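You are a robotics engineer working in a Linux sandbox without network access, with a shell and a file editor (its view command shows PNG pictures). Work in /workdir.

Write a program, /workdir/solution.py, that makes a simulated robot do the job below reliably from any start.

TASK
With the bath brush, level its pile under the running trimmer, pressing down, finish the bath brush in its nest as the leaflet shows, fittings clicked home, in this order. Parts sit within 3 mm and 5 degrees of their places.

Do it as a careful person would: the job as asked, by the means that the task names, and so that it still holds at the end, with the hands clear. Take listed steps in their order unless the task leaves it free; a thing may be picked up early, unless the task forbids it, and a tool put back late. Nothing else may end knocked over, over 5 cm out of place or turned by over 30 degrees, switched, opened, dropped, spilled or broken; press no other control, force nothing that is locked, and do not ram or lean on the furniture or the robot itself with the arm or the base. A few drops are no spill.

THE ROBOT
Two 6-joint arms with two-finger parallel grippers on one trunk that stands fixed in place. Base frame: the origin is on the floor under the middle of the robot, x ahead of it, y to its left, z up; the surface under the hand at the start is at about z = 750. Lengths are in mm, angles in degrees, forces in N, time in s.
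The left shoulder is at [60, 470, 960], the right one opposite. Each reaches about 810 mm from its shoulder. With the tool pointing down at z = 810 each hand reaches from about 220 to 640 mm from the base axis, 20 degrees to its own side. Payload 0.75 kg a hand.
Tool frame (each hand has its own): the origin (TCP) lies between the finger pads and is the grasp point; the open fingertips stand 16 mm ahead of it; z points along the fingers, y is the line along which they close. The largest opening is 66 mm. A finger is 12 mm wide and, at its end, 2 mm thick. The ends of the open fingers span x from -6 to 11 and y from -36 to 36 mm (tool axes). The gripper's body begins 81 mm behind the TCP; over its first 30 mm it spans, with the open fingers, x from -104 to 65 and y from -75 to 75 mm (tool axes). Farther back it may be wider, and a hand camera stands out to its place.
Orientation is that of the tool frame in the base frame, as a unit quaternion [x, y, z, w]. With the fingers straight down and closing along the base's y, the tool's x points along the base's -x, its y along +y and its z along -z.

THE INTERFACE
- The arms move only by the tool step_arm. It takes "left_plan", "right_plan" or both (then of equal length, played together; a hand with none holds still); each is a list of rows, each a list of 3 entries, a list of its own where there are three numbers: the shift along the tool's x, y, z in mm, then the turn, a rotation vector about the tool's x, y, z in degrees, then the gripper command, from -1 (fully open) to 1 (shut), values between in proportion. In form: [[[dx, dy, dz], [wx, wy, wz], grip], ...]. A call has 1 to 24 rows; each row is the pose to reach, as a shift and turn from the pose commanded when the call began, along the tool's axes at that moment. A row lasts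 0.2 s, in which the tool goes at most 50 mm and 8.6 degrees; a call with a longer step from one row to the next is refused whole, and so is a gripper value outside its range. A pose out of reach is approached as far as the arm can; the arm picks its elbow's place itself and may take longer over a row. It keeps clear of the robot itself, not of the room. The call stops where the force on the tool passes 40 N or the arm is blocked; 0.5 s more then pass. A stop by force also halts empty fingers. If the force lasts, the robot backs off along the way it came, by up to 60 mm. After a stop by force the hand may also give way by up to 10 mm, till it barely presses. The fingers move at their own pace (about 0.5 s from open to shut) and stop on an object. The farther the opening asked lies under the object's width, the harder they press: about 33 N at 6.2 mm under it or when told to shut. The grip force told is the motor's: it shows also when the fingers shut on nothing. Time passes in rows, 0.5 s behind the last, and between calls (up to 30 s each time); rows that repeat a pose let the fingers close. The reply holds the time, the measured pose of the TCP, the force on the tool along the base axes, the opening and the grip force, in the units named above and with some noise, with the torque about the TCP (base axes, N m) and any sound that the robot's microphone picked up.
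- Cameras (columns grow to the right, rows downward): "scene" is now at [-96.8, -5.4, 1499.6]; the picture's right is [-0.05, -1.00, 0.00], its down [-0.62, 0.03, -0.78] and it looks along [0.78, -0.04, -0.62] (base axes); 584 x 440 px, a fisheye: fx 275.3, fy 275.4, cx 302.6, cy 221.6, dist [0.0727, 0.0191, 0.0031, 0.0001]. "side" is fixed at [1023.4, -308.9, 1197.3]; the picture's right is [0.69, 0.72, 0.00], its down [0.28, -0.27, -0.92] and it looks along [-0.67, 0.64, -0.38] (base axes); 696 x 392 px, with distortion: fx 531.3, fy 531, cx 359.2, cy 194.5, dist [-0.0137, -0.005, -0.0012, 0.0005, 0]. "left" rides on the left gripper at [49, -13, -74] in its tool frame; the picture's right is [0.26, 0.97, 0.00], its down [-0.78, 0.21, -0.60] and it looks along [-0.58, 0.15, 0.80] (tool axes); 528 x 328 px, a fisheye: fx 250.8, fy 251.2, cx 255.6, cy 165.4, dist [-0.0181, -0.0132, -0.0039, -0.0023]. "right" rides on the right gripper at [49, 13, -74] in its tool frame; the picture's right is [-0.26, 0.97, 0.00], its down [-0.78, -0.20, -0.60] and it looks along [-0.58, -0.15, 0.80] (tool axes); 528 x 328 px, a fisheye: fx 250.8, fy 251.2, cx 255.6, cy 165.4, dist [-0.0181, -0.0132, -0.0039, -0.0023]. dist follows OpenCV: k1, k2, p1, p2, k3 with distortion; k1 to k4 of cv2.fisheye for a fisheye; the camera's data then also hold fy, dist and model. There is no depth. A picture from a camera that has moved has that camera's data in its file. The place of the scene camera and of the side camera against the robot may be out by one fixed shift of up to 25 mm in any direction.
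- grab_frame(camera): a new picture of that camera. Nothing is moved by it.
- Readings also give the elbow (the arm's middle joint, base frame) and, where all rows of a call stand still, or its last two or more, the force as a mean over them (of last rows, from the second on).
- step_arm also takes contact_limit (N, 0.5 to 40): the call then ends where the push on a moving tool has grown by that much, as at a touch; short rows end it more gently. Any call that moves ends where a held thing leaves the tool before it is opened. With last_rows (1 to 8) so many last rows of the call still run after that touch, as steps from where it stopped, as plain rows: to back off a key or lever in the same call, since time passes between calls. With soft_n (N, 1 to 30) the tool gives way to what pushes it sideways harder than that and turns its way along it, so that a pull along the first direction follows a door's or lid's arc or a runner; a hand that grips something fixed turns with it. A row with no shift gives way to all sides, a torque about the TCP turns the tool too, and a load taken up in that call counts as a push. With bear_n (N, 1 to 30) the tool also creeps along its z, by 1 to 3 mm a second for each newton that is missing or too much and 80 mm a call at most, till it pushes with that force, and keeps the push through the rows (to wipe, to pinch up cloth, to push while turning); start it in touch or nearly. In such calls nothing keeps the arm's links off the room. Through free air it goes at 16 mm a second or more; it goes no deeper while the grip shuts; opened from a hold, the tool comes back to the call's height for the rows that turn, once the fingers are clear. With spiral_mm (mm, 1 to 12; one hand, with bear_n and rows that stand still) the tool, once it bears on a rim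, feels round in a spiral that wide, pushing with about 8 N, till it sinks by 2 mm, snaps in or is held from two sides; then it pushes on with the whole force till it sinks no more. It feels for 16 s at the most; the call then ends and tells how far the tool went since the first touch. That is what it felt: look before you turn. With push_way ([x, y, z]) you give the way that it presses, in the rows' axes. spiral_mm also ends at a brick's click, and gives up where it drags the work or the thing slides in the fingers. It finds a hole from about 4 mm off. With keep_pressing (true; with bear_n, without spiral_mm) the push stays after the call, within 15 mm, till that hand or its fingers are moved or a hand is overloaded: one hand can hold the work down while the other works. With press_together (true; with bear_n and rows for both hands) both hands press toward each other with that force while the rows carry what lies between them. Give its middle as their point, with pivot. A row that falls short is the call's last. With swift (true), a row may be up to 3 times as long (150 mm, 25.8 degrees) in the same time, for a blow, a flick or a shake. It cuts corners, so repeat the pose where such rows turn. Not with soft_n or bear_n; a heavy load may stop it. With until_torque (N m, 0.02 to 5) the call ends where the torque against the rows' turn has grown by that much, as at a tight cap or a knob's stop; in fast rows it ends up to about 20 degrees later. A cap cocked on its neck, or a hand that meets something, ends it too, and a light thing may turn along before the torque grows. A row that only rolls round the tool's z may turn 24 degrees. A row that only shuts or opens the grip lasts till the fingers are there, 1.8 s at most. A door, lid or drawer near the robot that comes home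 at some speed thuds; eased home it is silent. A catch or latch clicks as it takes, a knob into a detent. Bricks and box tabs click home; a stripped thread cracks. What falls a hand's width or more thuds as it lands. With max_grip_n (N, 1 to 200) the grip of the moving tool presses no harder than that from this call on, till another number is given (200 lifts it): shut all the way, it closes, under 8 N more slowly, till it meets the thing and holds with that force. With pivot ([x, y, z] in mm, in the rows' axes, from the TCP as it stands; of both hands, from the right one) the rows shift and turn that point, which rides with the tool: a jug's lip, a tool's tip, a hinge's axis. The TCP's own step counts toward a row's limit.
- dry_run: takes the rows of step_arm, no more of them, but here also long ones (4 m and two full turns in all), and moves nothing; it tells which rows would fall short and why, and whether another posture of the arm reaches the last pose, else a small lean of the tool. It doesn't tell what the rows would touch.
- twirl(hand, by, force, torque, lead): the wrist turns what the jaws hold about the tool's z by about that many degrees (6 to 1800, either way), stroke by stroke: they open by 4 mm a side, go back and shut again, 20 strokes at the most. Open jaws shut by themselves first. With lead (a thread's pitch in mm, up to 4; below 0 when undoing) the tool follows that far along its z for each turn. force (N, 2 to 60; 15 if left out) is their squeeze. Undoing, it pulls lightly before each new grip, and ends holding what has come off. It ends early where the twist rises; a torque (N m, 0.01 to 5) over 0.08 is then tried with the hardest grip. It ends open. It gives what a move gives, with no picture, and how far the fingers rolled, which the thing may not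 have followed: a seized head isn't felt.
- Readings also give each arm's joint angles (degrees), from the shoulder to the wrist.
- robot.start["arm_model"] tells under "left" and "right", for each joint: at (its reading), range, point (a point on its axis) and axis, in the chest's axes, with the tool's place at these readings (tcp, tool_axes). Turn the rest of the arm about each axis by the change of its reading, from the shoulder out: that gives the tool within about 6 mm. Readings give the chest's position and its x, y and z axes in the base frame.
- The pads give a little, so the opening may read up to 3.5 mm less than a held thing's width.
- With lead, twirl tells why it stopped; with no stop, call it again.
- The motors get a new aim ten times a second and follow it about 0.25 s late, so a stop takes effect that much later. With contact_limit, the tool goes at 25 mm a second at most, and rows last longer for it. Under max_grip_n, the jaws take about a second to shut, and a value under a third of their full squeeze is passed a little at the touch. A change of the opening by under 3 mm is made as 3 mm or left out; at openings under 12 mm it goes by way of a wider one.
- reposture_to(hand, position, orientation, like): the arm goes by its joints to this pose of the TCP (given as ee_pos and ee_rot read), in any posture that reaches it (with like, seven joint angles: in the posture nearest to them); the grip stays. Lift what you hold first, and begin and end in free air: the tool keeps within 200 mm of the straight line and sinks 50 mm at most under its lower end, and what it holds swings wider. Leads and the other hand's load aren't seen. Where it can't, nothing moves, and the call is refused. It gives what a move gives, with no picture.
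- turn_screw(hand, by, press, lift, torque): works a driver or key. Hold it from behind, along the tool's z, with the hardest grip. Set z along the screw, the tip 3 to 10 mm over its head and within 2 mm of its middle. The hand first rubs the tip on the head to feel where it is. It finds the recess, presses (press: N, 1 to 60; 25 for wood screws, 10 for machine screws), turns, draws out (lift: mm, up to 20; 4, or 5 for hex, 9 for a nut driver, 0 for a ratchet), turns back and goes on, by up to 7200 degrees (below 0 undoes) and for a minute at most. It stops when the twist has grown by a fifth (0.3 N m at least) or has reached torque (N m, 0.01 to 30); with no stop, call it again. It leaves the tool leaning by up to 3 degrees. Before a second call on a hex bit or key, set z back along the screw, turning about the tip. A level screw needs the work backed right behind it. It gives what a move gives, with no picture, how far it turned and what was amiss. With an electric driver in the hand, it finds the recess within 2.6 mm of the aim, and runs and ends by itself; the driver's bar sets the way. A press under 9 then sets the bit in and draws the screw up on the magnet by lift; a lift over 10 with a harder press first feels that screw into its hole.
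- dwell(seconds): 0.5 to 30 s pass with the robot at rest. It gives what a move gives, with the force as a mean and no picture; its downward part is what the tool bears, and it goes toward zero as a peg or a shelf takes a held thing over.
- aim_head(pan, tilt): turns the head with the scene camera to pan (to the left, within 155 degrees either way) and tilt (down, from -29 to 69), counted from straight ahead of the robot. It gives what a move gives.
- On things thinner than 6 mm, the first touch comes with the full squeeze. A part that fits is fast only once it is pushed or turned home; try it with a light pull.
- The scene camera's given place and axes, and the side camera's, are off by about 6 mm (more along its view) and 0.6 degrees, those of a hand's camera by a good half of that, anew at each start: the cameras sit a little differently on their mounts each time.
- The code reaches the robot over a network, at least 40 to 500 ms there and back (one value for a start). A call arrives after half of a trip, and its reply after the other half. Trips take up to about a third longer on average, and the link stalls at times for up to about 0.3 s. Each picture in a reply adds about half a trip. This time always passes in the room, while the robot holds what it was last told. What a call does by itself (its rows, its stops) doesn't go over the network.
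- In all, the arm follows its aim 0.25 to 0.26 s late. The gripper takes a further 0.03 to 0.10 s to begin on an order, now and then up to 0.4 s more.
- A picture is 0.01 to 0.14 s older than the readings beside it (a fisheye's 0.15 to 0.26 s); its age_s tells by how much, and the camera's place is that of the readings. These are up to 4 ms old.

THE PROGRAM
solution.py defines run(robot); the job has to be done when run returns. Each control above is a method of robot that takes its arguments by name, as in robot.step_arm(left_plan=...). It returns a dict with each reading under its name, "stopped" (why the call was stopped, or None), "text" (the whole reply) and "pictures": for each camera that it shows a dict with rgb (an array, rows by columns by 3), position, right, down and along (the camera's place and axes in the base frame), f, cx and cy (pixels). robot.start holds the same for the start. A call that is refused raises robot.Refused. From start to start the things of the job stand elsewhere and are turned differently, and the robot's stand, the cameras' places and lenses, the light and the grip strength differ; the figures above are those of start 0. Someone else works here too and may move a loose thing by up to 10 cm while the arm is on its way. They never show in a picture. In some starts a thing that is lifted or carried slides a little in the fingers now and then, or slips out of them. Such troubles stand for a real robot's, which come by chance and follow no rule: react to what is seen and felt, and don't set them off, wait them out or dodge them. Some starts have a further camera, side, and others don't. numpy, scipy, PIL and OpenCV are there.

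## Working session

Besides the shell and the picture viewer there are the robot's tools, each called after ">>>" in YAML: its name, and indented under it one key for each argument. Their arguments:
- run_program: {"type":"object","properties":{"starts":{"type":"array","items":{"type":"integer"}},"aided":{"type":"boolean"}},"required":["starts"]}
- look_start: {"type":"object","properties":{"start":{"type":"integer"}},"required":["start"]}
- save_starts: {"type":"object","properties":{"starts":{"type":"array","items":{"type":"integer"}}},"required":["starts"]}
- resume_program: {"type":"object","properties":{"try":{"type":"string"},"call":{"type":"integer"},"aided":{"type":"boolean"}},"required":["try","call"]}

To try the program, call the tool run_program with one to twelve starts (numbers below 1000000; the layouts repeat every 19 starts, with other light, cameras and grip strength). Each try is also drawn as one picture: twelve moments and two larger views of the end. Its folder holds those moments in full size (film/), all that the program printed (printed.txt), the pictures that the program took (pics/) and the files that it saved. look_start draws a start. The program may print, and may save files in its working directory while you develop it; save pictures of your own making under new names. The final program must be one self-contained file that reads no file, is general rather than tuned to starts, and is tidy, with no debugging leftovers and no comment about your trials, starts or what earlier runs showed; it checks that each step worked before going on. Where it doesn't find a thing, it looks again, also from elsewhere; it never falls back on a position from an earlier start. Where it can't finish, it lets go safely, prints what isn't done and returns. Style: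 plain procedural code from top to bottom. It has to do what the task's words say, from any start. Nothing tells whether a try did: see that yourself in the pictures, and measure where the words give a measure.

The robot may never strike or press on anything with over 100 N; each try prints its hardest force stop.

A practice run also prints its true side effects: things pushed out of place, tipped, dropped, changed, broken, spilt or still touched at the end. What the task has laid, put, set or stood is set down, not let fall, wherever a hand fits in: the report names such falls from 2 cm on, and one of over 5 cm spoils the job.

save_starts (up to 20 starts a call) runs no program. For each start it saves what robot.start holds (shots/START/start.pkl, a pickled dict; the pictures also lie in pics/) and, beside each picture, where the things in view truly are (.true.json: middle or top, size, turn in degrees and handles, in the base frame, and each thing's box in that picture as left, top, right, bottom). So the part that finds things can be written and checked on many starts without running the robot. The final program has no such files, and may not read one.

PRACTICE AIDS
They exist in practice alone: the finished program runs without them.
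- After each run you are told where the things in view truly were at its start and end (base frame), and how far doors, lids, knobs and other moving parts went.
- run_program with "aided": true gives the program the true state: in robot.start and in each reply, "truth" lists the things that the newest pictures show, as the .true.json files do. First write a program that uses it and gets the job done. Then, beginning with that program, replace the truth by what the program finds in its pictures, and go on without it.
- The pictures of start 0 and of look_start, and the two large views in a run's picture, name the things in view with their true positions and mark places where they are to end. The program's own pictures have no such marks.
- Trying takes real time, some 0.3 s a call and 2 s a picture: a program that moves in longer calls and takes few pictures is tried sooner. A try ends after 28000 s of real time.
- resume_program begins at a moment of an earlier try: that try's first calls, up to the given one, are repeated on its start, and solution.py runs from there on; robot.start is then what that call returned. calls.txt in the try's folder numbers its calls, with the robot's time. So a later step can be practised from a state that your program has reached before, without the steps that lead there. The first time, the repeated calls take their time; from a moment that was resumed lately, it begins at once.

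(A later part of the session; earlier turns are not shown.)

```bash
cd /workdir && cat src/p2_see.py
```

```text
# ---------------------------------------------------------------- edges in a picture

TONES = {'any': (0, 0, 0), 'line': (0, 0, 0), 'dark': (-.5, -.5, -.5), 'light': (.3, .5, .7),
         'blue': (-1, 0, 1), 'wood': (1, 0, -1), 'brown': (0, -1, -.6), 'red': (1, -1, 0),
         'brass': (0, 1, -1), 'green': (-1.5, 1.5, 0), 'grey': (-1, 0, 1.3)}


def bend(pic, t):
    k, t2 = pic['dist'], np.minimum(t * t, 1.8)
    return 1 + t2 * (k[0] + t2 * (k[1] + t2 * (k[2] + t2 * k[3])))


def project(pic, X):
    """Pixels of points given in the axes of a fisheye camera."""
    r = np.hypot(X[..., 0], X[..., 1]) + 1e-9
    t = np.minimum(np.arctan2(r, X[..., 2]), 1.35)
    d = t * bend(pic, t) / r
    return np.stack([pic['f'] * X[..., 0] * d + pic['cx'], pic['fy'] * X[..., 1] * d + pic['cy']], -1)


def on_level(pic, uv, z):
    """Where the rays of pixels meet the level z."""
    x, y = (uv[..., 0] - pic['cx']) / pic['f'], (uv[..., 1] - pic['cy']) / pic['fy']
    t = d = np.hypot(x, y) + 1e-9
    for _ in range(10):
        t = d / bend(pic, t)
    T = world(pic['camera'])
    ray = np.stack([x / d * np.sin(t), y / d * np.sin(t), np.cos(t)], -1) @ T[:3, :3].T
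    return T[:3, 3] + ray * (z - T[2, 3]) / np.minimum(ray[..., 2:], -1e-3)


def hidden(part, eye, P):
    normals = part['planes'][:, :3]
    a, b = normals @ eye + part['planes'][:, 3] + 0.15, (P - eye) @ normals.T
    t = -a / np.where(b == 0, 1e-9, b)
    return np.where(b < 0, t, 0).max(1) < np.where(b >= 0, t, 1).min(1, initial=1)


def contour(pic, part, T):
    """Points 4 pixels apart on the contour of a part, with their pixels and outward normals."""
    v, e, eye = put(T, part['v']), part['e'], inv(T)[:, 3]
    if 'faces' in part:
        front = part['faces'] @ eye > 0
        e = e[front[:, 0] != front[:, 1]]
    t = np.linspace(0, 1, 17)[:, None]
    fine = v[e[:, 0], None] * (1 - t) + v[e[:, 1], None] * t
    fine /= norm(fine, axis=2, keepdims=True)
    arc = np.r_[0, np.cumsum(norm(np.diff(fine, axis=1), axis=2))] * pic['f']
    t, i = np.modf(np.interp(np.arange(2, arc[-1], 4), arc, np.arange(len(arc)) / 16))
    a, b = v[e[i.astype(int)].T]
    X = a + (b - a) * t[:, None]
    uv = project(pic, X)
    n = (project(pic, X + (b - a) * 1e-3) - uv)[:, ::-1] * (1, -1)
    inward = project(pic, X + (v.mean(0) - X) * 1e-3) - uv
    n *= np.where((inward * n).sum(1) > 0, -1, 1)[:, None] / (norm(n, axis=1)[:, None] + 1e-12)
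    return X, uv, n


def outline(pic, names):
    """The points of the named things' contours that should show in the picture."""
    back = inv(world(pic['camera']))
    poses = {name: back @ world(name) for name in S['shown']}
    rows = []
    for name in names:
        for part in LOOKS[kind(name)]:
            if part['tone']:
                X, uv, n = contour(pic, part, poses[name])
                rows.append((X, uv, n) + tuple(np.full(len(X), a) for a in (name, part['tone'], len(rows))))
    o = dict(zip(('X', 'uv', 'n', 'name', 'tone', 'part'), map(np.concatenate, zip(*rows))))
    size = np.array(pic['rgb'].shape[1::-1])
    ok = (o['X'][:, 2] > 0.58 * norm(o['X'], axis=1)) & ((o['uv'] > 4) & (o['uv'] < size - 5)).all(1)
    for name, T in poses.items():
        T = inv(T)
        P = put(T, o['X'])
        for part in LOOKS[kind(name)]:
            if 'planes' in part:
                ok[ok] = ~hidden(part, T[:3, 3], P[ok])
    return {key: value[ok] for key, value in o.items()}


def edges(pic, o, reach):
    """For each point of an outline: how far out the best edge lies (pixels), and how clear it is."""
    s = np.arange(-reach - 2, reach + 2.01, 0.5)
    profile = 0
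    for k in (-1.5, 0, 1.5):
        m = np.float32((o['uv'] + o['n'][:, ::-1] * (k, -k))[:, None] + s[:, None] * o['n'][:, None])
        profile = profile + cv2.remap(pic['smooth'], m, None, cv2.INTER_LINEAR, borderMode=cv2.BORDER_REPLICATE) / 3
    fall, s = profile[:, 2:-6] - profile[:, 6:-2], s[5:-5]
    sig = (fall * np.array([TONES[tone] for tone in o['tone']])[:, None]).sum(2)
    plain, line = o['tone'] == 'any', o['tone'] == 'line'
    sig[plain] = norm(fall[plain], axis=2)
    light = profile[line].sum(2)
    sig[line] = np.minimum(light[:, :-8], light[:, 8:]) - light[:, 4:-4]
    sig /= profile.mean((1, 2))[:, None] + 30
    a, b, c = sig[:, :-2], sig[:, 1:-1], sig[:, 2:]
    merit = np.sqrt(np.maximum(b, 0)) * ((b >= a) & (b > c)) * np.exp(-0.5 * (s / reach) ** 2)
    best = np.arange(len(merit)), merit.argmax(1)
    a, b, c = a[best], b[best], c[best]
    off = s[best[1]] + 0.25 * np.clip((a - c) / np.minimum(a - 2 * b + c, -1e-9), -1, 1)
    return off, np.clip((b - 0.04) / 0.10, 0, 1) * (merit[best] > 0)


def nearness(pic, tone):
    """Half-size maps for 12 directions: how near an edge of that tone lies."""
    if tone not in pic:
        img = cv2.GaussianBlur(pic['smooth'], (0, 0), 0.7)
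        level = cv2.blur(img.mean(2), (9, 9)) + 30
        g = img.mean(2) if tone in ('any', 'line') else img @ np.float32(TONES[tone])
        gx, gy, xx, xy, yy = (cv2.Sobel(g, -1, *order) / level for order in ((1, 0), (0, 1), (2, 0), (1, 1), (0, 2)))
        maps = []
        for u, v, _ in ring(1, 0, n=12).tolist():
            m = -gx * u - gy * v
            if tone == 'line':
                m = 2 * (xx * u * u + 2 * xy * u * v + yy * v * v) - abs(m)
            else:
                m = (abs(m) if tone == 'any' else m) - abs(gx * v - gy * u)
            m = cv2.dilate(np.clip((m - 0.08) / 0.2, 0, 1), np.ones((5, 5)))[::2, ::2]
            m = cv2.GaussianBlur(m, (0, 0), 1.3) - 0.6 * cv2.blur(m, (17, 17))
            maps.append(np.pad(m[1:-1, 1:-1], 1))
        pic[tone] = np.array(maps)
    return pic[tone]


def search(pic, o, T, spread, n=1000):
    """The motion (in the axes T, drawn with that covariance) that lays an outline best on the edges."""
    rng = S['rng']
    some = rng.permutation(len(o['X']))[:150]
    tones, tone = np.unique(o['tone'][some], return_inverse=True)
    maps = np.array([nearness(pic, t) for t in tones])
    way = np.round(heading(o['n'][some].T) / 30).astype(int) % 12
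    P, root = put(inv(T), o['X'][some]), np.linalg.cholesky(spread)
    draws = np.vstack([np.zeros(6), rng.normal(size=(2 * n, 6))])
    for k in range(6):
        d = draws @ root.T
        R = T[:3, :3] @ Rot.from_rotvec(d[:, 3:] * RAD).as_matrix()
        X = np.float32(P @ R.transpose(0, 2, 1) + put(T, d[:, :3])[:, None])
        uv = np.clip(project(pic, X) / 2 + 0.5, 0, np.array(maps.shape[:1:-1]) - 1).astype(int)
        merit = maps[tone, way, uv[..., 1], uv[..., 0]].mean(1) - 0.003 * (draws ** 2).sum(1)
        best = draws[np.argsort(-merit)[:40]]
        draws = np.vstack([best, rng.choice(best, n) + rng.normal(size=(n, 6)) * 0.5 * 0.62 ** k])
    return root @ best[0]


# ---------------------------------------------------------------- what is where

def place(name, parent, T, sd=(0,) * 6):
    """Enter a pose in the filter, or start it afresh: T in its parent's axes, unsure by sd in its own."""
    if name in S['nodes']:
        at = S['nodes'][name]['at']
    else:
        at = slice(len(S['x']), len(S['x']) + 6)
        S['x'], S['cov'] = np.pad(S['x'], (0, 6)), np.pad(S['cov'], (0, 6))
    S['nodes'][name] = dict(parent=parent, T=T, at=at)
    S['x'][at] = S['cov'][at] = S['cov'][:, at] = 0
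    doubt(name, sd)
    if kind(name) in LOOKS and name not in S['shown']:
        S['shown'].append(name)


def doubt(name, sd, keep=1.0):
    at = S['nodes'][name]['at']
    S['x'][at] *= keep
    S['cov'][at] *= keep
    S['cov'][:, at] *= keep
    S['cov'][at, at] += np.diag(np.square(sd))


def belief():
    return {key: S[key].copy() for key in ('nodes', 'x', 'cov', 'shown')}


def restore(kept):
    S.update({key: value.copy() for key, value in kept.items()})


def local(name):
    node = S['nodes'][name]
    x = S['x'][node['at']]
    if name.endswith('joints'):
        return arm(kind(name), S['q'][kind(name)] + x)
    return node['T'] @ nudge(x)


def world(name):
    return np.eye(4) if name == 'room' else world(S['nodes'][name]['parent']) @ local(name)


def between(a, b):
    return inv(world(a)) @ world(b)


def rides_on(name, other):
    return name == other or name != 'room' and rides_on(S['nodes'][name]['parent'], other)


def twists(name):
    """How the pose moves, in the room's axes, with each entry of the filter's state."""
    if name == 'room':
        return np.zeros((6, len(S['x'])))
    node = S['nodes'][name]
    J, A = twists(node['parent']), adjoint(world(name))
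    if name.endswith('joints'):
        A = A @ jacobian(kind(name), S['q'][kind(name)] + S['x'][node['at']])
    J[:, node['at']] = A
    return J


def align(pic, name, n=1000):
    """Lay a thing, with all that rides on it, roughly on the picture."""
    o = outline(pic, [other for other in S['shown'] if rides_on(other, name)])
    if len(o['X']) >= 8:
        J = adjoint(inv(world(name))) @ (twists(name) - twists(pic['camera']))
        spread = J @ S['cov'] @ J.T + 1e-6 * np.eye(6)
        d = search(pic, o, between(pic['camera'], name), spread, n)
        S['x'] += S['cov'] @ J.T @ np.linalg.solve(spread, d)


def fit(pic, names=None, rough=None, n=1000, loosen=(0,) * 6, reach=6):
    """Update the filter from a picture. Tells for each thing what share of its outline was found."""
    names, prior, cov = names or S['shown'], S['x'].copy(), S['cov']
    if rough:
        align(pic, rough, n)
        doubt(rough, loosen)
    for reach in [r for r in (8, 6, 4, 3, 2, 2) if rough or r <= reach]:
        o = outline(pic, names)
        if len(o['X']) < 8:
            S['x'] = prior
            return dict.fromkeys(names, 0.0)
        off, clear = edges(pic, o, reach)
        g = np.stack([((project(pic, o['X'] + e / 100) - o['uv']) * o['n']).sum(1) * 100 for e in np.eye(3)], 1)
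        G = np.c_[g, np.cross(o['X'], g) * RAD] @ adjoint(inv(world(pic['camera'])))
        weight = clear / (1 + (off / (0.3 * reach)) ** 2) / max(1, reach / 3) ** 2
        weight /= 1 + np.bincount(o['part'])[o['part']] / 25
        A, b, eye = np.zeros_like(cov), 0, twists(pic['camera'])
        for name in np.unique(o['name']):
            m, J = o['name'] == name, twists(name) - eye
            A += J.T @ (G[m].T * weight[m] @ G[m]) @ J
            b = b + J.T @ (G[m].T * weight[m] @ off[m])
        after = np.linalg.solve(np.eye(len(cov)) + cov @ A, cov)
        S['x'] = prior + after @ (b + A @ (S['x'] - prior))
    S['cov'] = (after + after.T) / 2
    found = clear * (abs(off) < 1.3)
    return {name: found[o['name'] == name].sum() / max(8, (o['name'] == name).sum()) for name in names}


def camera_pose(pic):
    axes = np.array([pic['right'], pic['down'], pic['along']], float).T
    return frame(pic['position'], Rot.from_matrix(axes).as_matrix())


def picture(camera):
    pic = dict(S['robot'].grab_frame(camera=camera)['pictures'][camera], camera=camera + ' camera')
    pic['dist'] = [float(k) for k in pic['dist']]
    pic['smooth'] = cv2.GaussianBlur(np.float32(pic['rgb']), (0, 0), 0.7)
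    if camera in HANDS:
        note_pose(camera, camera_pose(pic) @ inv(frame(TIPS) @ S['nodes'][pic['camera']]['T']), S['q'][camera])
    else:
        S['nodes'][pic['camera']]['T'] = camera_pose(pic)
    return pic


def patches(pic, colour, z):
    """The largest patches of a colour, as poses on the level z with x along their length."""
    img = pic['smooth']
    bright = img[img.sum(2) > np.percentile(img.sum(2), 75)]
    r, g, b = (img / np.median(bright, axis=0)).transpose(2, 0, 1)
    mask = {'wood': (r > 1.9 * b) & (g > 0.6 * r) & (r > 0.45), 'blue': (b > 1.35 * r + 0.03) & (b > 1.15 * g),
            'green': (g > 1.3 * r + 0.02) & (g > 0.95 * b)}[colour]
    _, label, stats, _ = cv2.connectedComponentsWithStats(
        cv2.morphologyEx(np.uint8(mask), cv2.MORPH_OPEN, np.ones((3, 3))))
    poses = []
    for k in 1 + np.argsort(-stats[1:, cv2.CC_STAT_AREA])[:4]:
        P = on_level(pic, np.argwhere(label == k)[:, ::-1], z)
        middle, (length, width), yaw = cv2.minAreaRect(np.float32(P[:, :2]))
        poses.append(flat(*middle, z, yaw + 90 * (width > length)))
    return poses


def seek(pic, name, guesses, sd, enough, parent='room', n=1000):
    """Try a thing at several poses and keep the one that fits best. Tells how well."""
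    before, best, best_share = belief(), None, -1
    for T in guesses:
        place(name, parent, inv(world(parent)) @ T, sd)
        share = fit(pic, [name], name, n, 5 * np.array(sd))[name]
        if share > best_share:
            best, best_share = belief(), share
        restore(before)
        if share > enough:
            break
    restore(best or before)
    return best_share
```

```bash
cd /workdir && cat src/p3_move.py src/p4_start.py
```

```text
# ---------------------------------------------------------------- the arms

UPPER, FORE, WRIST, KINK = 305.85, 300.0, 199.7, 11.23
LOW = np.array([-170, -95, 27, -80, -60, -165.0])
HIGH = np.array([170, 70, 160, 80, 122, 165.0])
STIFF = np.array([43, 265, 227, 10.6, 37, 10.4]) * 1000 * RAD  # N mm for each degree off the command
STICK = np.array([0.32, 0.6, 0.52, 0.15, 0.13, 0.25])  # degrees that friction holds a joint back
TIPS = np.array([4.7, 0, 13.6])  # from the TCP to the middle of the fingertips, the origin of a hand


def arm(h, q):
    """The tool in the axes of the shoulder, for one set of joint angles or many."""
    q, s = np.moveaxis(q, -1, 0), SIDE[h]
    return (turn('ZY', s * q[0], q[1] + KINK) @ up(UPPER) @ turn('Y', q[2] - KINK) @ up(FORE)
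            @ turn('ZYZ', s * q[3], q[4], s * q[5]) @ up(WRIST))


def jacobian(h, q):
    return np.array([gap(T) for T in inv(arm(h, q)) @ arm(h, q + np.eye(6) / 100)]).T * 100


def misreading(h):
    return S['x'][S['nodes'][h + ' joints']['at']]


def hand_at(h, q):
    """Where the hand truly is when its joints read q."""
    return world(h + ' shoulder') @ arm(h, q + misreading(h)) @ between(h + ' joints', h)


def joints_for(h, T):
    """What the joints have to read for the hand to be truly at T (one pose or many)."""
    T = inv(world(h + ' shoulder')) @ T @ between(h, h + ' joints')
    x, y, z = np.moveaxis(T[..., :3, 3] - WRIST * T[..., :3, 2], -1, 0)
    stretched = (UPPER + FORE) * np.cos((LOW[2] + misreading(h)[2] - KINK) * RAD / 2)
    d = np.clip(np.sqrt(x * x + y * y + z * z), 10, stretched)
    waist, slope = heading((x, y)), heading((z, np.hypot(x, y)))
    u = np.arccos((UPPER ** 2 + d * d - FORE ** 2) / (2 * UPPER * d)) / RAD
    f = np.arccos((FORE ** 2 + d * d - UPPER ** 2) / (2 * FORE * d)) / RAD
    M, s = inv(turn('ZY', waist, slope + f)) @ T, SIDE[h]
    # A nearly straight wrist does not swing sideways; the waist makes up for that.
    a, b = M[..., 0, 2], M[..., 1, 2]
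    roll = heading((a * a + 0.03 * np.exp(-25 * a * a), a * b))
    M = turn('Z', -roll) @ M
    waist = waist + heading((norm(T[..., :2, 3], axis=-1), WRIST * M[..., 1, 2]))
    q = [s * waist, slope - u - KINK, u + f + KINK, s * roll,
         heading((M[..., 2, 2], M[..., 0, 2])), s * heading((M[..., 1, 1], M[..., 1, 0]))]
    return np.stack(q, -1) - misreading(h)


def strain(q):
    """By how many degrees the joints lie outside their working range."""
    return (np.maximum(LOW - q, 0) + np.maximum(q - HIGH, 0)).sum(-1)


def shortfall(h, q, T):
    """By how much the joint angles q miss the pose T or their working range."""
    return strain(q) + norm((hand_at(h, q) - T)[..., :3, :] * (20, 20, 20, 1), axis=(-2, -1))


def give(h, q, force, point=TIPS):
    """How far the joints yield to a force (room axes) at a point of the tool."""
    f = arm(h, q + misreading(h))[:3, :3].T @ force
    return np.r_[f / RAD, np.cross(point, f)] @ jacobian(h, q + misreading(h)) / STIFF


def poised(h, q):
    """The command under which the joints rest at q, bent by the weight of the arm and its load."""
    upper, fore = np.sin((q[1] + KINK) * RAD), np.sin((q[1] + q[2]) * RAD)
    sag = np.array([0, 0.85 * upper + 0.25 * fore, 0.3 * fore, 0, 0, 0]) + give(h, q, (0, 0, -3), (-15, 0, -90))
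    if held(h) == 'brush':
        sag += give(h, q, (0, 0, -1.2), put(between(h + ' joints', 'brush'), (55, 0, 10)))
    return q - sag - S['lag'][h]


def note_pose(h, T, q):
    """Take over a reading of the tool's pose; it is finer than the joints' own readings q."""
    J, w = jacobian(h, q), np.array([1, 1, 1, 0.3, 0.3, 0.3])
    miss = gap(inv(S['nodes'][h + ' shoulder']['T'] @ arm(h, q)) @ T)
    q = q + np.linalg.solve(J.T * w @ J + 0.02 * np.eye(6), J.T * w @ miss)
    keep = np.exp(-norm(q - S['q'].get(h, q)) / 60 - 0.01)
    doubt(h, np.sqrt(1 - keep ** 2) * np.array([1, 1, 1, 0.25, 0.25, 0.25]), keep)
    S['q'][h] = q


def note(reply):
    S['reply'] = reply
    heard = reply['text'].partition('heard')[2].partition('\n')[0]
    S['clicked'] |= 'snap' in heard or 'click' in heard
    for h in HANDS:
        T = frame(reply[h + '_ee_pos'], Rot.from_quat(reply[h + '_ee_rot']).as_matrix())
        note_pose(h, T, np.delete(reply[h + '_joint angles'], 2))
        for sign, side in (('-', -1), ('+', 1)):
            place(f'{h} finger {sign}', h, flat(y=side * width(h) / 2), (0.1, 0.4, 0.1, 0.2, 0.1, 0.1))


def width(h):
    return S['reply'][h + '_width']


def held(h):
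    return next((name for name in LAID_OUT if S['nodes'].get(name, {}).get('parent') == h), None)


def play(h, commands, **options):
    """Send joint commands, one for each row. False if the arm was stopped."""
    aims = [S['aim'][h]]
    for q in commands:
        step = gap(inv(arm(h, aims[-1])) @ arm(h, q))
        aims += list(np.linspace(aims[-1], q, 2 + int(max(norm(step[:3]) / 48, norm(step[3:]) / 8.3)))[1:])
    for i in range(0, len(aims) - 1, 24):
        poses = arm(h, np.array(aims[i:i + 25]))
        rows = [[d[:3].tolist(), d[3:].tolist(), S['grip'][h]] for d in map(gap, inv(poses[0]) @ poses[1:])]
        note(S['robot'].step_arm(**{h + '_plan': rows}, **options))
        if S['reply']['stopped'] or 'out of reach' in S['reply']['text'] or 'bear_n' in options:
            S['aim'][h] = S['q'][h]
            S['adrift'].add(h)
            return False
    S['aim'][h] = aims[-1]
    return True


def anchor(h):
    """Rows count from the last command, which a stop changes: set it anew, in free air."""
    if h in S['adrift']:
        S['adrift'].remove(h)
        S['aim'][h] = poised(h, S['q'][h])
        T = S['nodes'][h + ' shoulder']['T'] @ arm(h, S['aim'][h])
        note(S['robot'].reposture_to(hand=h, position=T[:3, 3].tolist(), like=list(S['reply'][h + '_joint angles']),
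                                     orientation=Rot.from_matrix(T[:3, :3]).as_quat().tolist()))


def paced(h, path, speed):
    """A joint path cut into rows that start and end softly; speed is a share of the fastest."""
    T = arm(h, path)
    turned = Rot.from_matrix((inv(T[:-1]) @ T[1:])[:, :3, :3]).magnitude() / RAD
    step = np.max([norm(np.diff(T[:, :3, 3], axis=0), axis=1) / 42, turned / 7.5,
                   abs(np.diff(path, axis=0)).max(1) / 9], axis=0)
    done = np.r_[0, np.cumsum(step / speed + 1e-6)]
    pace = np.ones(1) if done[-1] < 0.5 else np.r_[0.5, np.ones(int(done[-1] - 0.25)), 0.55, 0.2]
    at = np.cumsum(pace) / pace.sum() * done[-1]
    return np.stack([np.interp(at, done, joint) for joint in path.T], 1)


def drive(h, path, speed=1.0, push=(0, 0, 0), learn=0.0):
    """Make the joints read along the path, while the fingertips push with a force (room axes).

    In free air, the share learn of the miss goes to correct later commands.
    """
    last, way, commands = S['q'][h], np.zeros(6), []
    rows = paced(h, np.vstack([last, path]), speed)
    S['lag'][h] *= np.exp(-abs(rows[-1] - last) / 80)
    for q in rows:
        moved = abs(q - last) > 0.05
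        way, last = np.where(moved, np.sign(q - last), way), np.where(moved, q, last)
        commands.append(poised(h, q) + STICK * way + give(h, q, push))
    free = play(h, commands + commands[-1:])
    if free:
        S['lag'][h] += learn * np.clip(S['q'][h] - rows[-1], -0.8, 0.8) * abs(way)
    return free


def press(h, q, force):
    """Bear down on what the hand touches when its joints read q."""
    load = give(h, q, (0, 0, -force))
    aim = poised(h, q) + load + STICK * np.tanh(load / 0.3)
    return play(h, np.linspace(S['aim'][h], aim, 4)[[1, 2, 3, 3]])


def line(h, *poses):
    """The joint path that takes the hand straight from pose to pose."""
    start, steps = world(h), []
    for T in poses:
        steps += [start @ nudge(gap(inv(start) @ T) * t) for t in np.linspace(0.1, 1, 10)]
        start = T
    path = joints_for(h, np.array(steps))
    if shortfall(h, path, np.array(steps)).max() > strain(S['q'][h]) + 20:
        raise Trouble(f'the {h} arm cannot reach')
    return path


def settle(h, T, within, tries=3):
    """Correct the hand till it stands at T."""
    for _ in range(tries):
        path = line(h, T)
        miss = gap(inv(hand_at(h, path[-1])) @ world(h))
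        if norm(miss * (1, 1, 1, 0.4, 0.4, 0.6)) < within or not drive(h, path, 0.3, learn=0.3):
            break


def lift(h, by):
    drive(h, line(h, up(by) @ world(h)), 0.4)
    anchor(h)


def jaws(h, opening):
    """Open or shut the fingers, with no push left on the arm."""
    S['grip'][h] = float(np.clip(1 - opening / 33, -1, 1))
    play(h, [poised(h, S['q'][h])] * 3)


# ---------------------------------------------------------------- keeping clear

FINGER_BALLS = np.array([[2.5, 1, -3, 3], [-2.5, 1, -3, 3], [4, 3, -13, 4], [-5, 3, -13, 4], [5, 7, -25, 6],
                         [-8, 6, -25, 6], [6, 11, -39, 8], [-11, 9, -39, 8], [8, 15, -56, 12], [-15, 13, -56, 11],
                         [11, 15, -70, 13], [-17, 15, -70, 13], [-2, 15, -87, 20]])
BODY_BALLS = np.array([[-4, y, -110, 23] for y in (-58, -30, 0, 30, 58)] + [[-6, 0, z, 30] for z in (-143, -178)]
                      + [[-87, 0, -117, 31], [-54, 0, -138, 22]], float)
PART_BALLS = {'brush': [[x, y, z, 14] for z in (14, 33) for x, y, _ in ring(31, 0, n=8)]
                       + [[x, y, 9, 9] for x in range(57, 196, 26) for y in (-8, 8)],
              'grip': [[x, y, 5.5, 5.5] for x in (-36, 0, 36) for y in (-7, 7)]}


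def obstacles(without=None, above=0):
    """The faces of all bulk in the room that reaches above a level, ten for each body."""
    bodies = []
    for name in ['room'] + S['shown']:
        if name != without and not any(rides_on(name, h) for h in HANDS):
            T = world(name)
            bodies += [np.resize(part['planes'], (10, 4)) @ inv(T) for part in BULK[kind(name)]
                       if put(T, part['v'])[:, 2].max() > above]
    return np.float32(bodies).transpose(1, 0, 2)


def hand_balls(h, opening, name=None, T=None):
    """Balls (x, y, z, radius) that fill the hand, and the part that it holds at T."""
    one = FINGER_BALLS + (0, opening / 2, 0, 0)
    balls = [BODY_BALLS, one, one * (1, -1, 1, 1), [[47, 14 * SIDE[h], -97, 14]]]
    if name:
        part = np.array(PART_BALLS.get(name, [[0, 0, 4, 4]]), float)
        balls.append(np.c_[put(T, part[:, :3]), part[:, 3]])
    return np.vstack(balls)


def room_round(T, balls, faces):
    """The least room round the balls, for each of many poses."""
    P = np.float32((T @ np.c_[balls[:, :3], np.ones(len(balls))].T).transpose(1, 0, 2).reshape(4, -1))
    outside = faces[0] @ P
    for face in faces[1:]:
        np.maximum(outside, face @ P, out=outside)
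    return (outside.min(0).reshape(len(T), -1) - balls[:, 3]).min(1)


def clearance(h, q, balls, faces):
    """The least room round the hand and the forearm, for each of many sets of joint angles."""
    waist, shoulder, elbow = (q + misreading(h)).T[:3]
    forearm = (world(h + ' shoulder') @ turn('ZY', SIDE[h] * waist, shoulder + KINK) @ up(UPPER)
               @ turn('Y', elbow - KINK))
    along = np.array([[0, y, z, 21 if z else 32] for z in range(0, 301, 30) for y in (-14, 14)])
    return np.minimum(room_round(hand_at(h, q), balls, faces), room_round(forearm, along, faces))


def route(h, start, goal):
    """A joint path, bent as far as is needed to keep clear of the room."""
    name, t = held(h), np.linspace(0, 1, 25)
    opening = max(width(h), 33 * (1 - S['grip'][h]))
    balls, faces = hand_balls(h, opening, name, name and local(name)), obstacles()
    straight = np.linspace(start, goal, len(t))
    waves = np.sin(np.pi * np.outer(t, (1, 2, 3))) / (1, 2, 3)
    ends = clearance(h, straight[[0, -1]], balls, faces)
    climb = min(150, norm(goal - start))
    wanted = np.minimum(25, np.minimum(ends[0] + climb * t, ends[1] + climb * (1 - t)) - 2)
    bends = np.zeros((1, 3, 6))
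    for k in range(20):
        paths = straight + waves @ bends
        short = np.maximum(wanted - clearance(h, paths.reshape(-1, 6), balls, faces).reshape(-1, len(t)), 0)
        cost = norm(np.diff(paths, axis=1), axis=2).sum(1) + (short ** 2).sum(1) / 3 + 10 * strain(paths).sum(1)
        order = np.argsort(cost)[:5]
        if short[order[0]].max() < 5 and (k == 0 or k > 4):
            break
        fresh = S['rng'].normal(size=(45, 3, 6)) * (1, 1, 1, 0, 1, 0.5) * (2 + climb / 12) * 0.88 ** k
        bends = np.vstack([bends[order], S['rng'].choice(bends[order], 45) + fresh])
    if (wanted - short[order[0]]).min() < min(3, ends.min() - 5):
        raise Trouble(f'no free way for the {h} arm')
    return paths[order[0]]


def travel(h, T, speed=1.0):
    """Go to a pose through free air."""
    goal = joints_for(h, T)
    if shortfall(h, goal, T) > 20:
        raise Trouble(f'the {h} arm cannot reach')
    anchor(h)
    if not drive(h, route(h, S['q'][h], goal), speed, learn=0.3):
        raise Trouble(f'the {h} arm was stopped on its way')


# ---------------------------------------------------------------- the first look round

REST = np.array([75, -30, 108, 0, 95, 30.0])


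def wake(robot):
    """Start the filter, draw both arms back, and learn how the hands' cameras see the fingers."""
    S.update(robot=robot, nodes={}, x=np.zeros(0), cov=np.zeros((0, 0)), shown=[], q={}, aim={}, adrift=set(HANDS),
             grip=dict.fromkeys(HANDS, -1.0), lag={h: np.zeros(6) for h in HANDS}, clicked=False,
             rng=np.random.default_rng(0))
    start = robot.start
    place('scene camera', 'room', camera_pose(start['pictures']['scene']), (14, 14, 14, 0.5, 0.5, 0.5))
    for h in HANDS:
        hand = frame(start[h + '_ee_pos'], Rot.from_quat(start[h + '_ee_rot']).as_matrix()) @ frame(TIPS)
        place(h + ' shoulder', 'room', flat(60, -470 * SIDE[h], 960), (2, 2, 2, 0.2, 0.2, 0))
        place(h + ' joints', h + ' shoulder', None, (1.3, 1.5, 2.5, 2.8, 2.5, 3))
        place(h + ' flange', h + ' joints', frame(TIPS), (1.2, 1.2, 1.5, 0.3, 0.3, 0))
        place(h, h + ' flange', np.eye(4), (1, 1, 1, 0.25, 0.25, 0.25))
        place(h + ' camera', h, inv(hand) @ camera_pose(start['pictures'][h]), (2.3, 2.3, 4.8, 0.3, 0.3, 0.3))
    note(start)
    for h in HANDS:
        # The joints' errors largely cancel at the fingertips.
        J = (adjoint(inv(world(h))) @ twists(h))[:3]
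        S['cov'] -= S['cov'] @ J.T @ inv(J @ S['cov'] @ J.T + 50 * np.eye(3)) @ J @ S['cov']
        see_fingers(h)


def see_fingers(h):
    """The fingers' edges are those that stay while the arm draws back and the background changes."""
    anchor(h)
    pics, path = [picture(h)], [S['q'][h] - (0, 10, 0, 0, 0, 0)]
    for pitch in (65, 5, 35, REST[4]):
        drive(h, path + [np.r_[REST[:4], pitch, REST[5]]])
        pics, path = pics + [picture(h)], []
    lasting = np.mean([np.maximum(nearness(pic, 'any'), nearness(pic, 'grey')) for pic in pics], 0)
    align(dict(pics[0], dark=lasting), h, 3000)
    if max(min(fit(pic, [h + ' finger -', h + ' finger +'], reach=3).values()) for pic in pics) < 0.3:
        raise Trouble(f'the {h} camera does not show the fingers')
    doubt(h + ' camera', (0.3, 0.3, 0.6, 0, 0, 0))


def rest(h):
    if abs(S['q'][h] - REST).max() > 5:
        travel(h, hand_at(h, REST))


def survey():
    """Find the board, the trimmer and the leaflet with the head's camera."""
    for pan, tilt in ((12, 44), (0, 52), (28, 40), (-20, 44)):
        note(S['robot'].aim_head(pan=pan, tilt=tilt))
        before, pic = belief(), picture('scene')
        boards = [T @ turn('Z', yaw) for T in patches(pic, 'wood', BOARD_Z) for yaw in (0, 180)]
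        if seek(pic, 'board', boards, (15, 15, 0, 0, 0, 3), 0.72) > 0.45:
            trimmers = [flat(*T[:2, 3] - (0, y), TRIMMER_Z)
                        for T in patches(pic, 'green', TRIMMER_Z + 60) for y in (270, 190)]
            if seek(pic, 'trimmer', trimmers, (45, 45, 1, 0.1, 0.1, 4), 0.5, n=2000) > 0.42:
                break
        restore(before)
    else:
        raise Trouble('the board or the trimmer is not to be seen')
    x, y = world('board')[:2, 3]
    beside = flat(x - 95, y + 500, BENCH_Z)
    if seek(pic, 'leaflet', [beside] * 2, (25, 30, 0, 0, 0, 5), 0.5) < 0.25:
        place('leaflet', 'room', beside @ flat(y=-20))
    for name, spot in LAID_OUT.items():
        place(name, 'board', flat(*spot), (1, 1, 0.1, 0.1, 0.1, 1))
    fit(pic, [name for name in S['shown'] if 'finger' not in name])
    for h in HANDS:
        fit(picture(h), rough='board')
```

```bash
cd /workdir && cat src/p5_job.py src/dev.py x4.py
```

```text
# ---------------------------------------------------------------- taking and setting down

# Where a part is held, how far up the fingers, how wide it is there, by which step the hand
# may be turned round it, and by which turn it looks the same again.
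GRASP = {'brush': ((78, 0, 10), 5, 34, 180, 360), 'grip': ((0, 0, 8), 3.5, 24, 180, 180),
         'rivet': ((0, 0, 25.3), 3, 11.5, 15, 15), 'pad': ((0, 0, 15.7), 3, 19.5, 15, 15),
         'eyelet': ((0, 0, 19.9), 3, 18, 15, 15), 'loop': ((0, 0, 24.5), 6, 4.5, 180, 180)}


def across(name):
    return GRASP[kind(name)][2]


def grasp_pose(point, bite, yaw, tilt):
    return flat(*point, yaw) @ turn('Y', 180 - tilt) @ up(bite)


def hindrance(h, T, opening, faces):
    """How far each of many poses is out of reach or cramped, and its joint angles."""
    q, balls = joints_for(h, T), hand_balls(h, opening)
    balls[:, 3] += np.clip(-0.15 * balls[:, 2] - 2, -2, 12)
    return 10 * shortfall(h, q, T) + 10 * np.maximum(-clearance(h, q, balls, faces), 0), q


def awkwardness(h, T, opening, faces):
    """How badly each of many poses suits fine work, and its joint angles."""
    cost, q = hindrance(h, T, opening, faces)
    straight = np.maximum(60 - q[:, 2], 0) ** 2 + np.maximum(35 - q[:, 4], 0) ** 2
    return cost + 180 - lean(T) + straight / 15 + abs(q[:, 3]) / 3 + abs(q[:, 5]) / 30, q


def choose(name, goal):
    """The hand and the grasp that suit both taking and putting, and that grasp as seen from the goal."""
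    point, bite, _, step, alike = GRASP[kind(name)]
    yaw, tilt = grid(range(0, 360, step), range(-40, 41, 8))
    G, faces, options = grasp_pose(point, bite, yaw, tilt), obstacles(name), []
    for h in HANDS:
        (a, qa), (b, qb) = (awkwardness(h, T @ G, across(name) + 16, faces) for T in (world(name), goal))
        cost = 0.6 * a[:, None] + b + 0.08 * abs(qa[:, None] - qb).max(2) + 0.04 * abs(qa - S['q'][h]).max(1)[:, None]
        cost[(tilt[:, None] != tilt) | ((yaw[:, None] - yaw) % alike != 0)] = np.inf
        i, j = np.unravel_index(cost.argmin(), cost.shape)
        options.append((cost[i, j], h, G[i], G[j]))
    return min(options, key=lambda option: option[0])[1:]


def viewpoint(h, target, headings, slopes, distances):
    """The easiest pose from which a hand's camera looks past its fingers at a point, and its cost."""
    way, slope, distance, roll = grid(headings, slopes, distances, range(0, 360, 15))
    T = frame(target) @ turn('ZYZ', way, 90 + slope, roll) @ up(-distance) @ turn('X', -15) @ inv(local(h + ' camera'))
    q, balls = joints_for(h, T), hand_balls(h, 66)
    cost = 10 * shortfall(h, q, T) + lacking(35 - clearance(h, q, balls, obstacles()), (50 - q[:, 2]) / 3)
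    cost += abs(q[:, 3]) / 5 + abs(q[:, 5]) / 20 + distance / 5
    return cost.min(), T[cost.argmin()]


def look(h, rough=None):
    if held(h):
        doubt(held(h), (0.3, 0.3, 0.3, 1, 1, 0.3))
    return fit(picture(h), rough=rough)


def spot(h, name, rough=None):
    """Make sure that a part is where it is believed to be."""
    if look(h, rough)[name] < 0.2:
        raise Lost(f'the {name} is not where it was')


def watch(h, rough=None):
    """Make sure that the hand still holds its part, and see how."""
    name = held(h)
    if not -3.8 < width(h) - across(name) < 2:
        raise Lost(f'the {name} is not in the fingers')
    look(h, rough)


def take(h, name, G, as_held=None, above=45):
    """Grasp a part at G. One that looks the same when turned counts as grasped at as_held."""
    rest(HANDS[h == 'left'])
    S['grip'][h] = 1 - (across(name) + 22) / 33
    travel(h, up(above) @ world(name) @ G)
    spot(h, name, S['nodes'][name]['parent'])
    drive(h, line(h, up(4) @ world(name) @ G), 0.5, learn=0.4)
    spot(h, name)
    settle(h, world(name) @ G, 2 if name == 'brush' else 1.3)
    T = between(h, name) @ G
    jaws(h, 0)
    place(name, h, flat(y=-T[1, 3]) @ T @ inv(G if as_held is None else as_held), (0.6, 0.6, 0.5, 1, 1, 1))
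    watch(h)


def over(h, parent, seat, by):
    """The pose of the hand that brings its part so far over a seat."""
    return up(by) @ world(parent) @ seat @ inv(local(held(h)))


def carry(h, parent, seat, by):
    lift(h, 22)
    travel(h, over(h, parent, seat, by), 0.6)
    watch(h, 'trimmer' if parent == 'trimmer' else 'board')


def aim(h, parent, seat, by, within):
    drive(h, line(h, over(h, parent, seat, by + 2)), 0.3, learn=0.4)
    watch(h)
    settle(h, over(h, parent, seat, by), within)


def let_go(h, parent, level=None, rise=25):
    """Open the fingers and lift them off. A part on a level face lies flat on it."""
    name = held(h)
    T = between(parent, name)
    if level is None:
        place(name, parent, T, (1, 1, 1, 1.5, 1.5, 1.5))
    else:
        place(name, parent, flat(*T[:2, 3], level, heading(T[:, 0])), (1.5, 1.5, 0.2, 0.2, 0.2, 1))
    jaws(h, across(name) + 16)
    lift(h, rise)
    spot(h, name)


def set_down(h, parent, seat, force, rise=25):
    drive(h, line(h, over(h, parent, seat, 0)), 0.1, (0, 0, -force))
    let_go(h, parent, seat[2, 3], rise)


def offset(name, parent, seat):
    return gap(inv(seat) @ between(parent, name))


# ---------------------------------------------------------------- levelling the pile

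STROKE = np.array([-55, -30, -5, 12, 26, 38])  # how far the middle of the head has passed the drum
TABLE_SIDES = solid(None, TABLE + (0, 0, 500), TABLE - (0, 0, 500))['planes']


def outward(parent, x, y, skew):
    """Poses of the brush on the board or the trimmer's table, with its handle to the left shoulder."""
    back = between(parent, 'left shoulder')[:, 3]
    return flat(x, y, 0, heading((back[0] - x, back[1] - y)) + skew)


def backing(T):
    """How far poses (trimmer's axes) lie inside the edge of its table."""
    return -(T[..., 3] @ TABLE_SIDES.T).max(-1)


def lacking(*amounts):
    return (np.maximum(amounts, 0) ** 2).sum(0)


def turning_place(G):
    """A free place on the board where the left hand can hold the brush from behind, at G."""
    x, y, skew = grid(np.arange(-180, 181, 10.0), np.arange(-72, 73, 9.0), range(-30, 31, 10))
    seats = outward('board', x, y, skew)
    body = np.array([[0, 0, 4, 42]] + [[along, 0, 4, 18] for along in range(50, 190, 15)])
    room = room_round(world('board') @ seats, body, obstacles('brush', BOARD_Z + 4))
    overhang = (abs(seats @ (90, 0, 0, 1))[:, :2] - (229, 109)).max(1)
    cost = lacking(22 - room, overhang + 10) + abs(y) / 20
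    for above in (0, 45):
        cramped, q = hindrance('left', up(above) @ world('board') @ seats @ G, 56, obstacles('brush'))
        cost += cramped + lacking(q[:, 2] - 135, 70 - q[:, 2]) / 20 + abs(q[:, 3]) / 10
    return seats[cost.argmin()]


def plan_stroke():
    """The grasp at the handle's end and the track of the brush with which the arm reaches far enough.

    The hand has to pass the trimmer's column, and its camera, which hangs low, the table. The
    fingertips should be over the table, so that pressing does not tip the brush.
    """
    y, bend, skew = (a[:, None] for a in grid(range(-14, 15, 7), (-14, 0, 14, 28), range(0, 17, 4)))
    y = y + bend * np.maximum(STROKE / STROKE[-1], 0) ** 1.5
    tracks = outward('trimmer', STROKE, y, skew * np.linspace(0, 1, len(STROKE)))
    balls, options = hand_balls('left', across('brush')), []
    low, tall = obstacles('brush', TRIMMER_Z - 80), obstacles('brush', TRIMMER_Z + 12)
    for along, tilt in zip(*grid((166, 174, 182, 189), range(46, 79, 4))):
        G = grasp_pose((along, 0, 11.5), 0, 180, tilt)
        T = tracks.reshape(-1, 4, 4) @ G
        q = joints_for('left', world('trimmer') @ T)
        hand = hand_at('left', q)
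        cost = 20 * shortfall('left', q, world('trimmer') @ T) + lacking(
            (20 - room_round(hand, balls, tall)) / 2, (10 - clearance('left', q, balls[:1], tall)) / 2,
            (14 - room_round(hand, balls[-1:], low)) / 1.5, 4 - room_round(hand, balls, low),
            (55 - q[:, 2]) / 3, (10 - backing(T)) / 6, abs(q[:, 3]) / 20, abs(y.ravel()) / 11)
        cost = cost.reshape(y.shape).sum(1)
        options.append((cost.min() + (along - 166) ** 2 / 8 + tilt / 2, G, tracks[cost.argmin()]))
    return min(options, key=lambda option: option[0])[1:]


def at_edge(track, along):
    """The pose before the start of a track at which that point of the brush is over the table's edge."""
    seats = track[0] @ flat(np.arange(300.0))
    return seats[backing(seats @ flat(along)) > 0][-1]


def slide(seat, G, force):
    """Slide the brush over the trimmer's table, bearing down as hard as will not tip it over the edge."""
    force = min(force, 70 / max(5 - backing(seat @ G), 1))
    T = world('trimmer') @ seat @ G
    way = (T - world('left'))[:2, 3]
    path = np.linspace(S['q']['left'], joints_for('left', T), 3)
    return drive('left', path, 0.12, np.r_[0.3 * (force + 1) * way / (norm(way) + 2), -force])


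def carrying_grasp():
    """The grasp nearest to the brush's middle with which it can be laid on the trimmer's table."""
    seat = world('trimmer') @ at_edge(plan_stroke()[1], 85)
    grasps = grasp_pose((np.linspace(110, 145, 8), 0, 6.5), 0, 180, np.linspace(22, 50, 8))
    easy = joints_for('left', up(20) @ seat @ grasps)[:, 2] > 48
    return grasps[easy.argmax() if easy.any() else -1]


def to_trimmer():
    C = carrying_grasp()
    seat = turning_place(C)
    h, G, _ = choose('brush', world('board') @ seat)
    take(h, 'brush', G)
    carry(h, 'board', seat, 14)
    set_down(h, 'board', seat, 2)
    take('left', 'brush', C)
    carry('left', 'trimmer', at_edge(plan_stroke()[1], -12), 50)
    G, track = plan_stroke()
    aim('left', 'trimmer', at_edge(track, -12), 4, 4)
    aim('left', 'trimmer', at_edge(track, 85), 2, 4)
    set_down('left', 'trimmer', at_edge(track, 85), 0.5)
    return G, track


def level_pile():
    G, track = to_trimmer()
    take('left', 'brush', G, above=25)
    S['grip']['right'] = -1.0
    travel('right', viewpoint('right', put(world('trimmer'), (-70, 0, 20)), range(50, 91, 10), (8, 14), range(260, 461, 40))[1])
    look('right', 'trimmer')
    slide(track[0], G, 0.5)
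    for seat in [*track, track[-1]]:
        slide(seat, G, 5)
    look('right')
    look('left')
    for seat in track[-2::-1]:
        slide(seat, G, 5)
    slide(track[0], G, 0.5)
    slide(at_edge(track, 85), G, 0.5)
    look('right')
    watch('left')
    let_go('left', 'trimmer', 0)


def lay_in_nest():
    C = carrying_grasp()
    take('left', 'brush', C, above=25)
    seat = turning_place(C)
    carry('left', 'board', seat, 25)
    aim('left', 'board', seat, 10, 4)
    set_down('left', 'board', seat, 2)
    h, G, _ = choose('brush', world('board') @ NEST)
    take(h, 'brush', G)
    carry(h, 'board', NEST, 18)
    aim(h, 'board', NEST, 9, 1.2)
    set_down(h, 'board', NEST, 2)


# ---------------------------------------------------------------- finishing the brush

# For each fitting: what takes it, where its foot is when it is home, and how deep that is.
SEATS = {**{f'rivet {k + 2}': ('grip', flat(k * RIVET_PITCH, 0, -11.8), 22.8) for k in (-1, 0, 1)},
         'pad': ('brush', flat(PAD_X, 0, 6.3), 11.7), 'eyelet': ('brush', flat(EYELET_X, 0, 0.7), 17.3),
         'loop': ('brush', flat(EYELET_X, 0, 9.1), 14), 'grip': ('brush', flat(GRIP_X, 0, HANDLE_TOP), 2.5)}


def feel_in(h, force):
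    """Let the robot feel for the hole under the held part and sink it."""
    down = -arm(h, S['aim'][h] + misreading(h))[2, :3]
    play(h, [S['aim'][h]] * 10, bear_n=force, spiral_mm=3, push_way=down.tolist())


def click_home(h):
    q = S['q'][h]
    for force in (12, 20, 26, 32):
        if S['clicked'] or not press(h, q, force):
            break


def fit_part(name):
    parent, seat, depth = SEATS[name]
    h, G, as_held = choose(name, world(parent) @ seat)
    take(h, name, G, as_held)
    carry(h, parent, seat, depth + 14)
    S['clicked'] = False
    for _ in range(3):
        aim(h, parent, seat, depth + 2, 1.2)
        feel_in(h, 10)
        if offset(name, parent, seat)[2] < depth / 2:
            break
        lift(h, 12)
        watch(h)
    else:
        raise Trouble(f'the {name} does not go in')
    if name != 'grip':
        click_home(h)
    let_go(h, parent)
    if name != 'grip' and not S['clicked']:
        jaws(h, 0)
        top = world(parent) @ seat @ up(BULK[kind(name)][0]['v'][:, 2].max())
        T = frame(top[:3, 3], world(h)[:3, :3])
        settle(h, up(6) @ T, 1.2)
        drive(h, line(h, up(1) @ T), 0.1, (0, 0, -3))
        click_home(h)
        lift(h, 25)


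def run(robot):
    wake(robot)
    survey()
    level_pile()
    lay_in_nest()
    for name in list(LAID_OUT)[1:]:
        fit_part(name)
    for h in HANDS:
        rest(h)
# ---------------------------------------------------------------- development only
import pickle, time, traceback, base64, zlib, os
from PIL import Image
np.set_printoptions(precision=1, suppress=True, linewidth=220)
D = dict(n=0, log=[], states={}, pics={})
def say(*a): print(f"[{D['n']} {S.get('reply',{}).get('clock',0):.0f}s]", *a)
def extra(r): return ' | '.join(l[:260] for l in r['text'].split('\n') if l and not l.startswith(('left_','right_','chest','head','clock','stops so far')) and 'joints allow' not in l)
class Spy:
    def __init__(s, robot): s.r = robot; s.start = robot.start; s.Refused = robot.Refused
    def __getattr__(s, k):
        def call(**kw):
            D['states'][D['n']] = zlib.compress(pickle.dumps({a: ({x: y for x, y in b.items() if x != 'pictures'} if a == 'reply' else b) for a, b in S.items() if a != 'robot'}), 1)
            r = getattr(s.r, k)(**kw); D['n'] += 1
            D['log'].append((D['n'], k, kw, {a: b for a, b in r.items() if a != 'pictures'}))
            if k == 'grab_frame': D['pics'][D['n']] = r['pictures'][kw['camera']]
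            elif extra(r): say('   TEXT', extra(r))
            if 'truth' in r: D['truth'] = r['truth']
            return r
        return call
def overlay(pic, tag=''):
    o = outline(pic, S['shown']); off, w = edges(pic, o, 2); k = 2
    im = cv2.resize(np.ascontiguousarray(pic['rgb']), None, fx=k, fy=k, interpolation=cv2.INTER_CUBIC)
    for i, p in enumerate(o['uv']):
        cv2.circle(im, tuple(np.round(((p + .5) * k - .5) * 8).astype(int)), 7, (0, 255, 0) if abs(off[i]) < 1.3 and w[i] > .3 else (255, 0, 255), -1, cv2.LINE_AA, 3)
    Image.fromarray(im).save(f"fit{D['n']:03d}{tag}.jpg", quality=88)
_look = look
def look(h, *a, **k):
    global picture
    keep = picture
    def picture(c): D['pic'] = keep(c); return D['pic']
    try: r = _look(h, *a, **k)
    finally: picture = keep
    overlay(D['pic']); say('look', h[0], ' '.join(f"{k[0] + k[-1]}{v:.2f}" for k, v in r.items() if v > 0), ('held %s' % gap(between(held(h), h) @ turn('Y', 180))) if held(h) else '')
    return r
def tip(h): return world(h)[:3, 3]
def Fr(h): return np.array(S['reply'][h + '_ft_force']).round().astype(int)
_drive = drive
def drive(h, path, speed=1.0, push=(0, 0, 0), **k):
    r = _drive(h, path, speed, push, **k); q = np.atleast_2d(path)[-1]
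    D['log'].append((D['n'], 'drive', h, q, S['q'][h].copy(), S['aim'][h].copy(), push if any(push) else None))
    say('drive', h[0], tip(h).round().astype(int), 'miss', tip(h) - hand_at(h, q)[:3, 3], 'F', Fr(h), 'w', width(h), 'q', S['q'][h].round().astype(int), *(['push', np.array(push)] if any(push) else []))
    return r
_jaws = jaws
def jaws(h, *a, **k):
    p = tip(h); _jaws(h, *a, **k); say('jaws', a, k, width(h), S['reply'][h + '_finger_force'], 'moved', tip(h) - p)
def where(name):
    if name in SEATS: return offset(name, *SEATS[name][:2])
    return gap(between('trimmer', name)) if world(name)[2, 3] > 950 else offset(name, 'board', NEST)
def wrap(fn, info):
    f = globals()[fn]
    def g(*a, **k):
        try: r = f(*a, **k)
        except Trouble as e: say('>', fn, 'RAISED', repr(e)); raise
        say('>', fn, *info(r, *a, **k)); return r
    globals()[fn] = g
TN = {'brush': 'bath brush', 'grip': 'wooden grip', 'rivet': 'brass rivet', 'pad': 'red thumb pad', 'eyelet': 'steel eyelet', 'loop': 'white hanging loop', 'board': 'work board'}
MID = {'brush': (77, 0, 23), 'grip': (0, 0, 5.5), 'rivet': (0, 0, 13.8), 'pad': (0, 0, 9.7), 'eyelet': (0, 0, 11.2), 'loop': (0, 0, 17.7), 'board': (0, 0, -4)}
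def true(name):
    c = put(world(name), MID[kind(name)]); L = [t for t in D.get('truth', []) if t['name'] == TN[kind(name)]]
    if not L: return ''
    t = min(L, key=lambda t: norm(t['centre'] - c))
    return f"TRUE {np.array(t['centre']).astype(int)} yaw {t.get('yaw')} tilt {t.get('tilt')} est-true {c - t['centre']}"
wrap('take', lambda r, h, name, *a, **k: (h, name, 'in hand', gap(between(name, h) @ turn('Y', 180)), 'w', width(h), true(name)))
wrap('aim', lambda r, h, *a, **k: (held(h), where(held(h)), true(held(h))))
wrap('carry', lambda r, h, *a, **k: (held(h), 'in hand', gap(between(held(h), h) @ turn('Y', 180)), true(held(h))))
wrap('feel_in', lambda r, h, *a, **k: (held(h), where(held(h)), Fr(h), true(held(h))))
wrap('press', lambda r, h, q, f: (f, between('brush', h)[:3, 3], Fr(h), true(held(h)) if held(h) else ''))
wrap('slide', lambda r, seat, G, f: (seat[:2, 3], where('brush'), Fr('left'), true('brush')))
wrap('fit_part', lambda r, name: (name, 'clicked', S['clicked'], where(name), true(name)))
wrap('lay_in_nest', lambda r: (where('brush'), true('brush')))
wrap('set_down', lambda r, *a, **k: (where('brush'), true('brush')))
wrap('plan_stroke', lambda r: (r[0][0, 3], round(180 - lean(r[0])), r[1][:, 1, 3], gap(r[1][-1])[5].round()))
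wrap('turning_place', lambda r, G: (gap(r)[[0, 1, 5]], G[0, 3], joints_for('left', world('board') @ r @ G).round()))
wrap('choose', lambda r, name, goal: (name, r[0], 'tilt', round(180 - lean(r[1])), joints_for(r[0], world(name) @ r[1]).round(), joints_for(r[0], goal @ r[2]).round()))
_seek = seek
def seek(pic, name, *a, **k):
    r = _seek(pic, name, *a, **k); say('seek', name, round(r, 2), gap(world(name)) if name in S['nodes'] else None)
    if name in S['nodes']: overlay(pic)
    return r
_run = globals().get('run')
def run(robot):
    robot = Spy(robot)
    try:
        if 'STATE' in globals():
            S.update(pickle.loads(zlib.decompress(base64.b64decode(STATE))), robot=robot); D['n'] = CALL
        (globals().get('trial') or _run)(robot)
    except Exception: print(traceback.format_exc())
    pickle.dump({k: D[k] for k in ('log', 'states', 'pics')}, open('dev.pkl', 'wb'))
    print(' ' * 3000)
def trial(robot):
    wake(robot); survey(); level_pile(); lay_in_nest()
```

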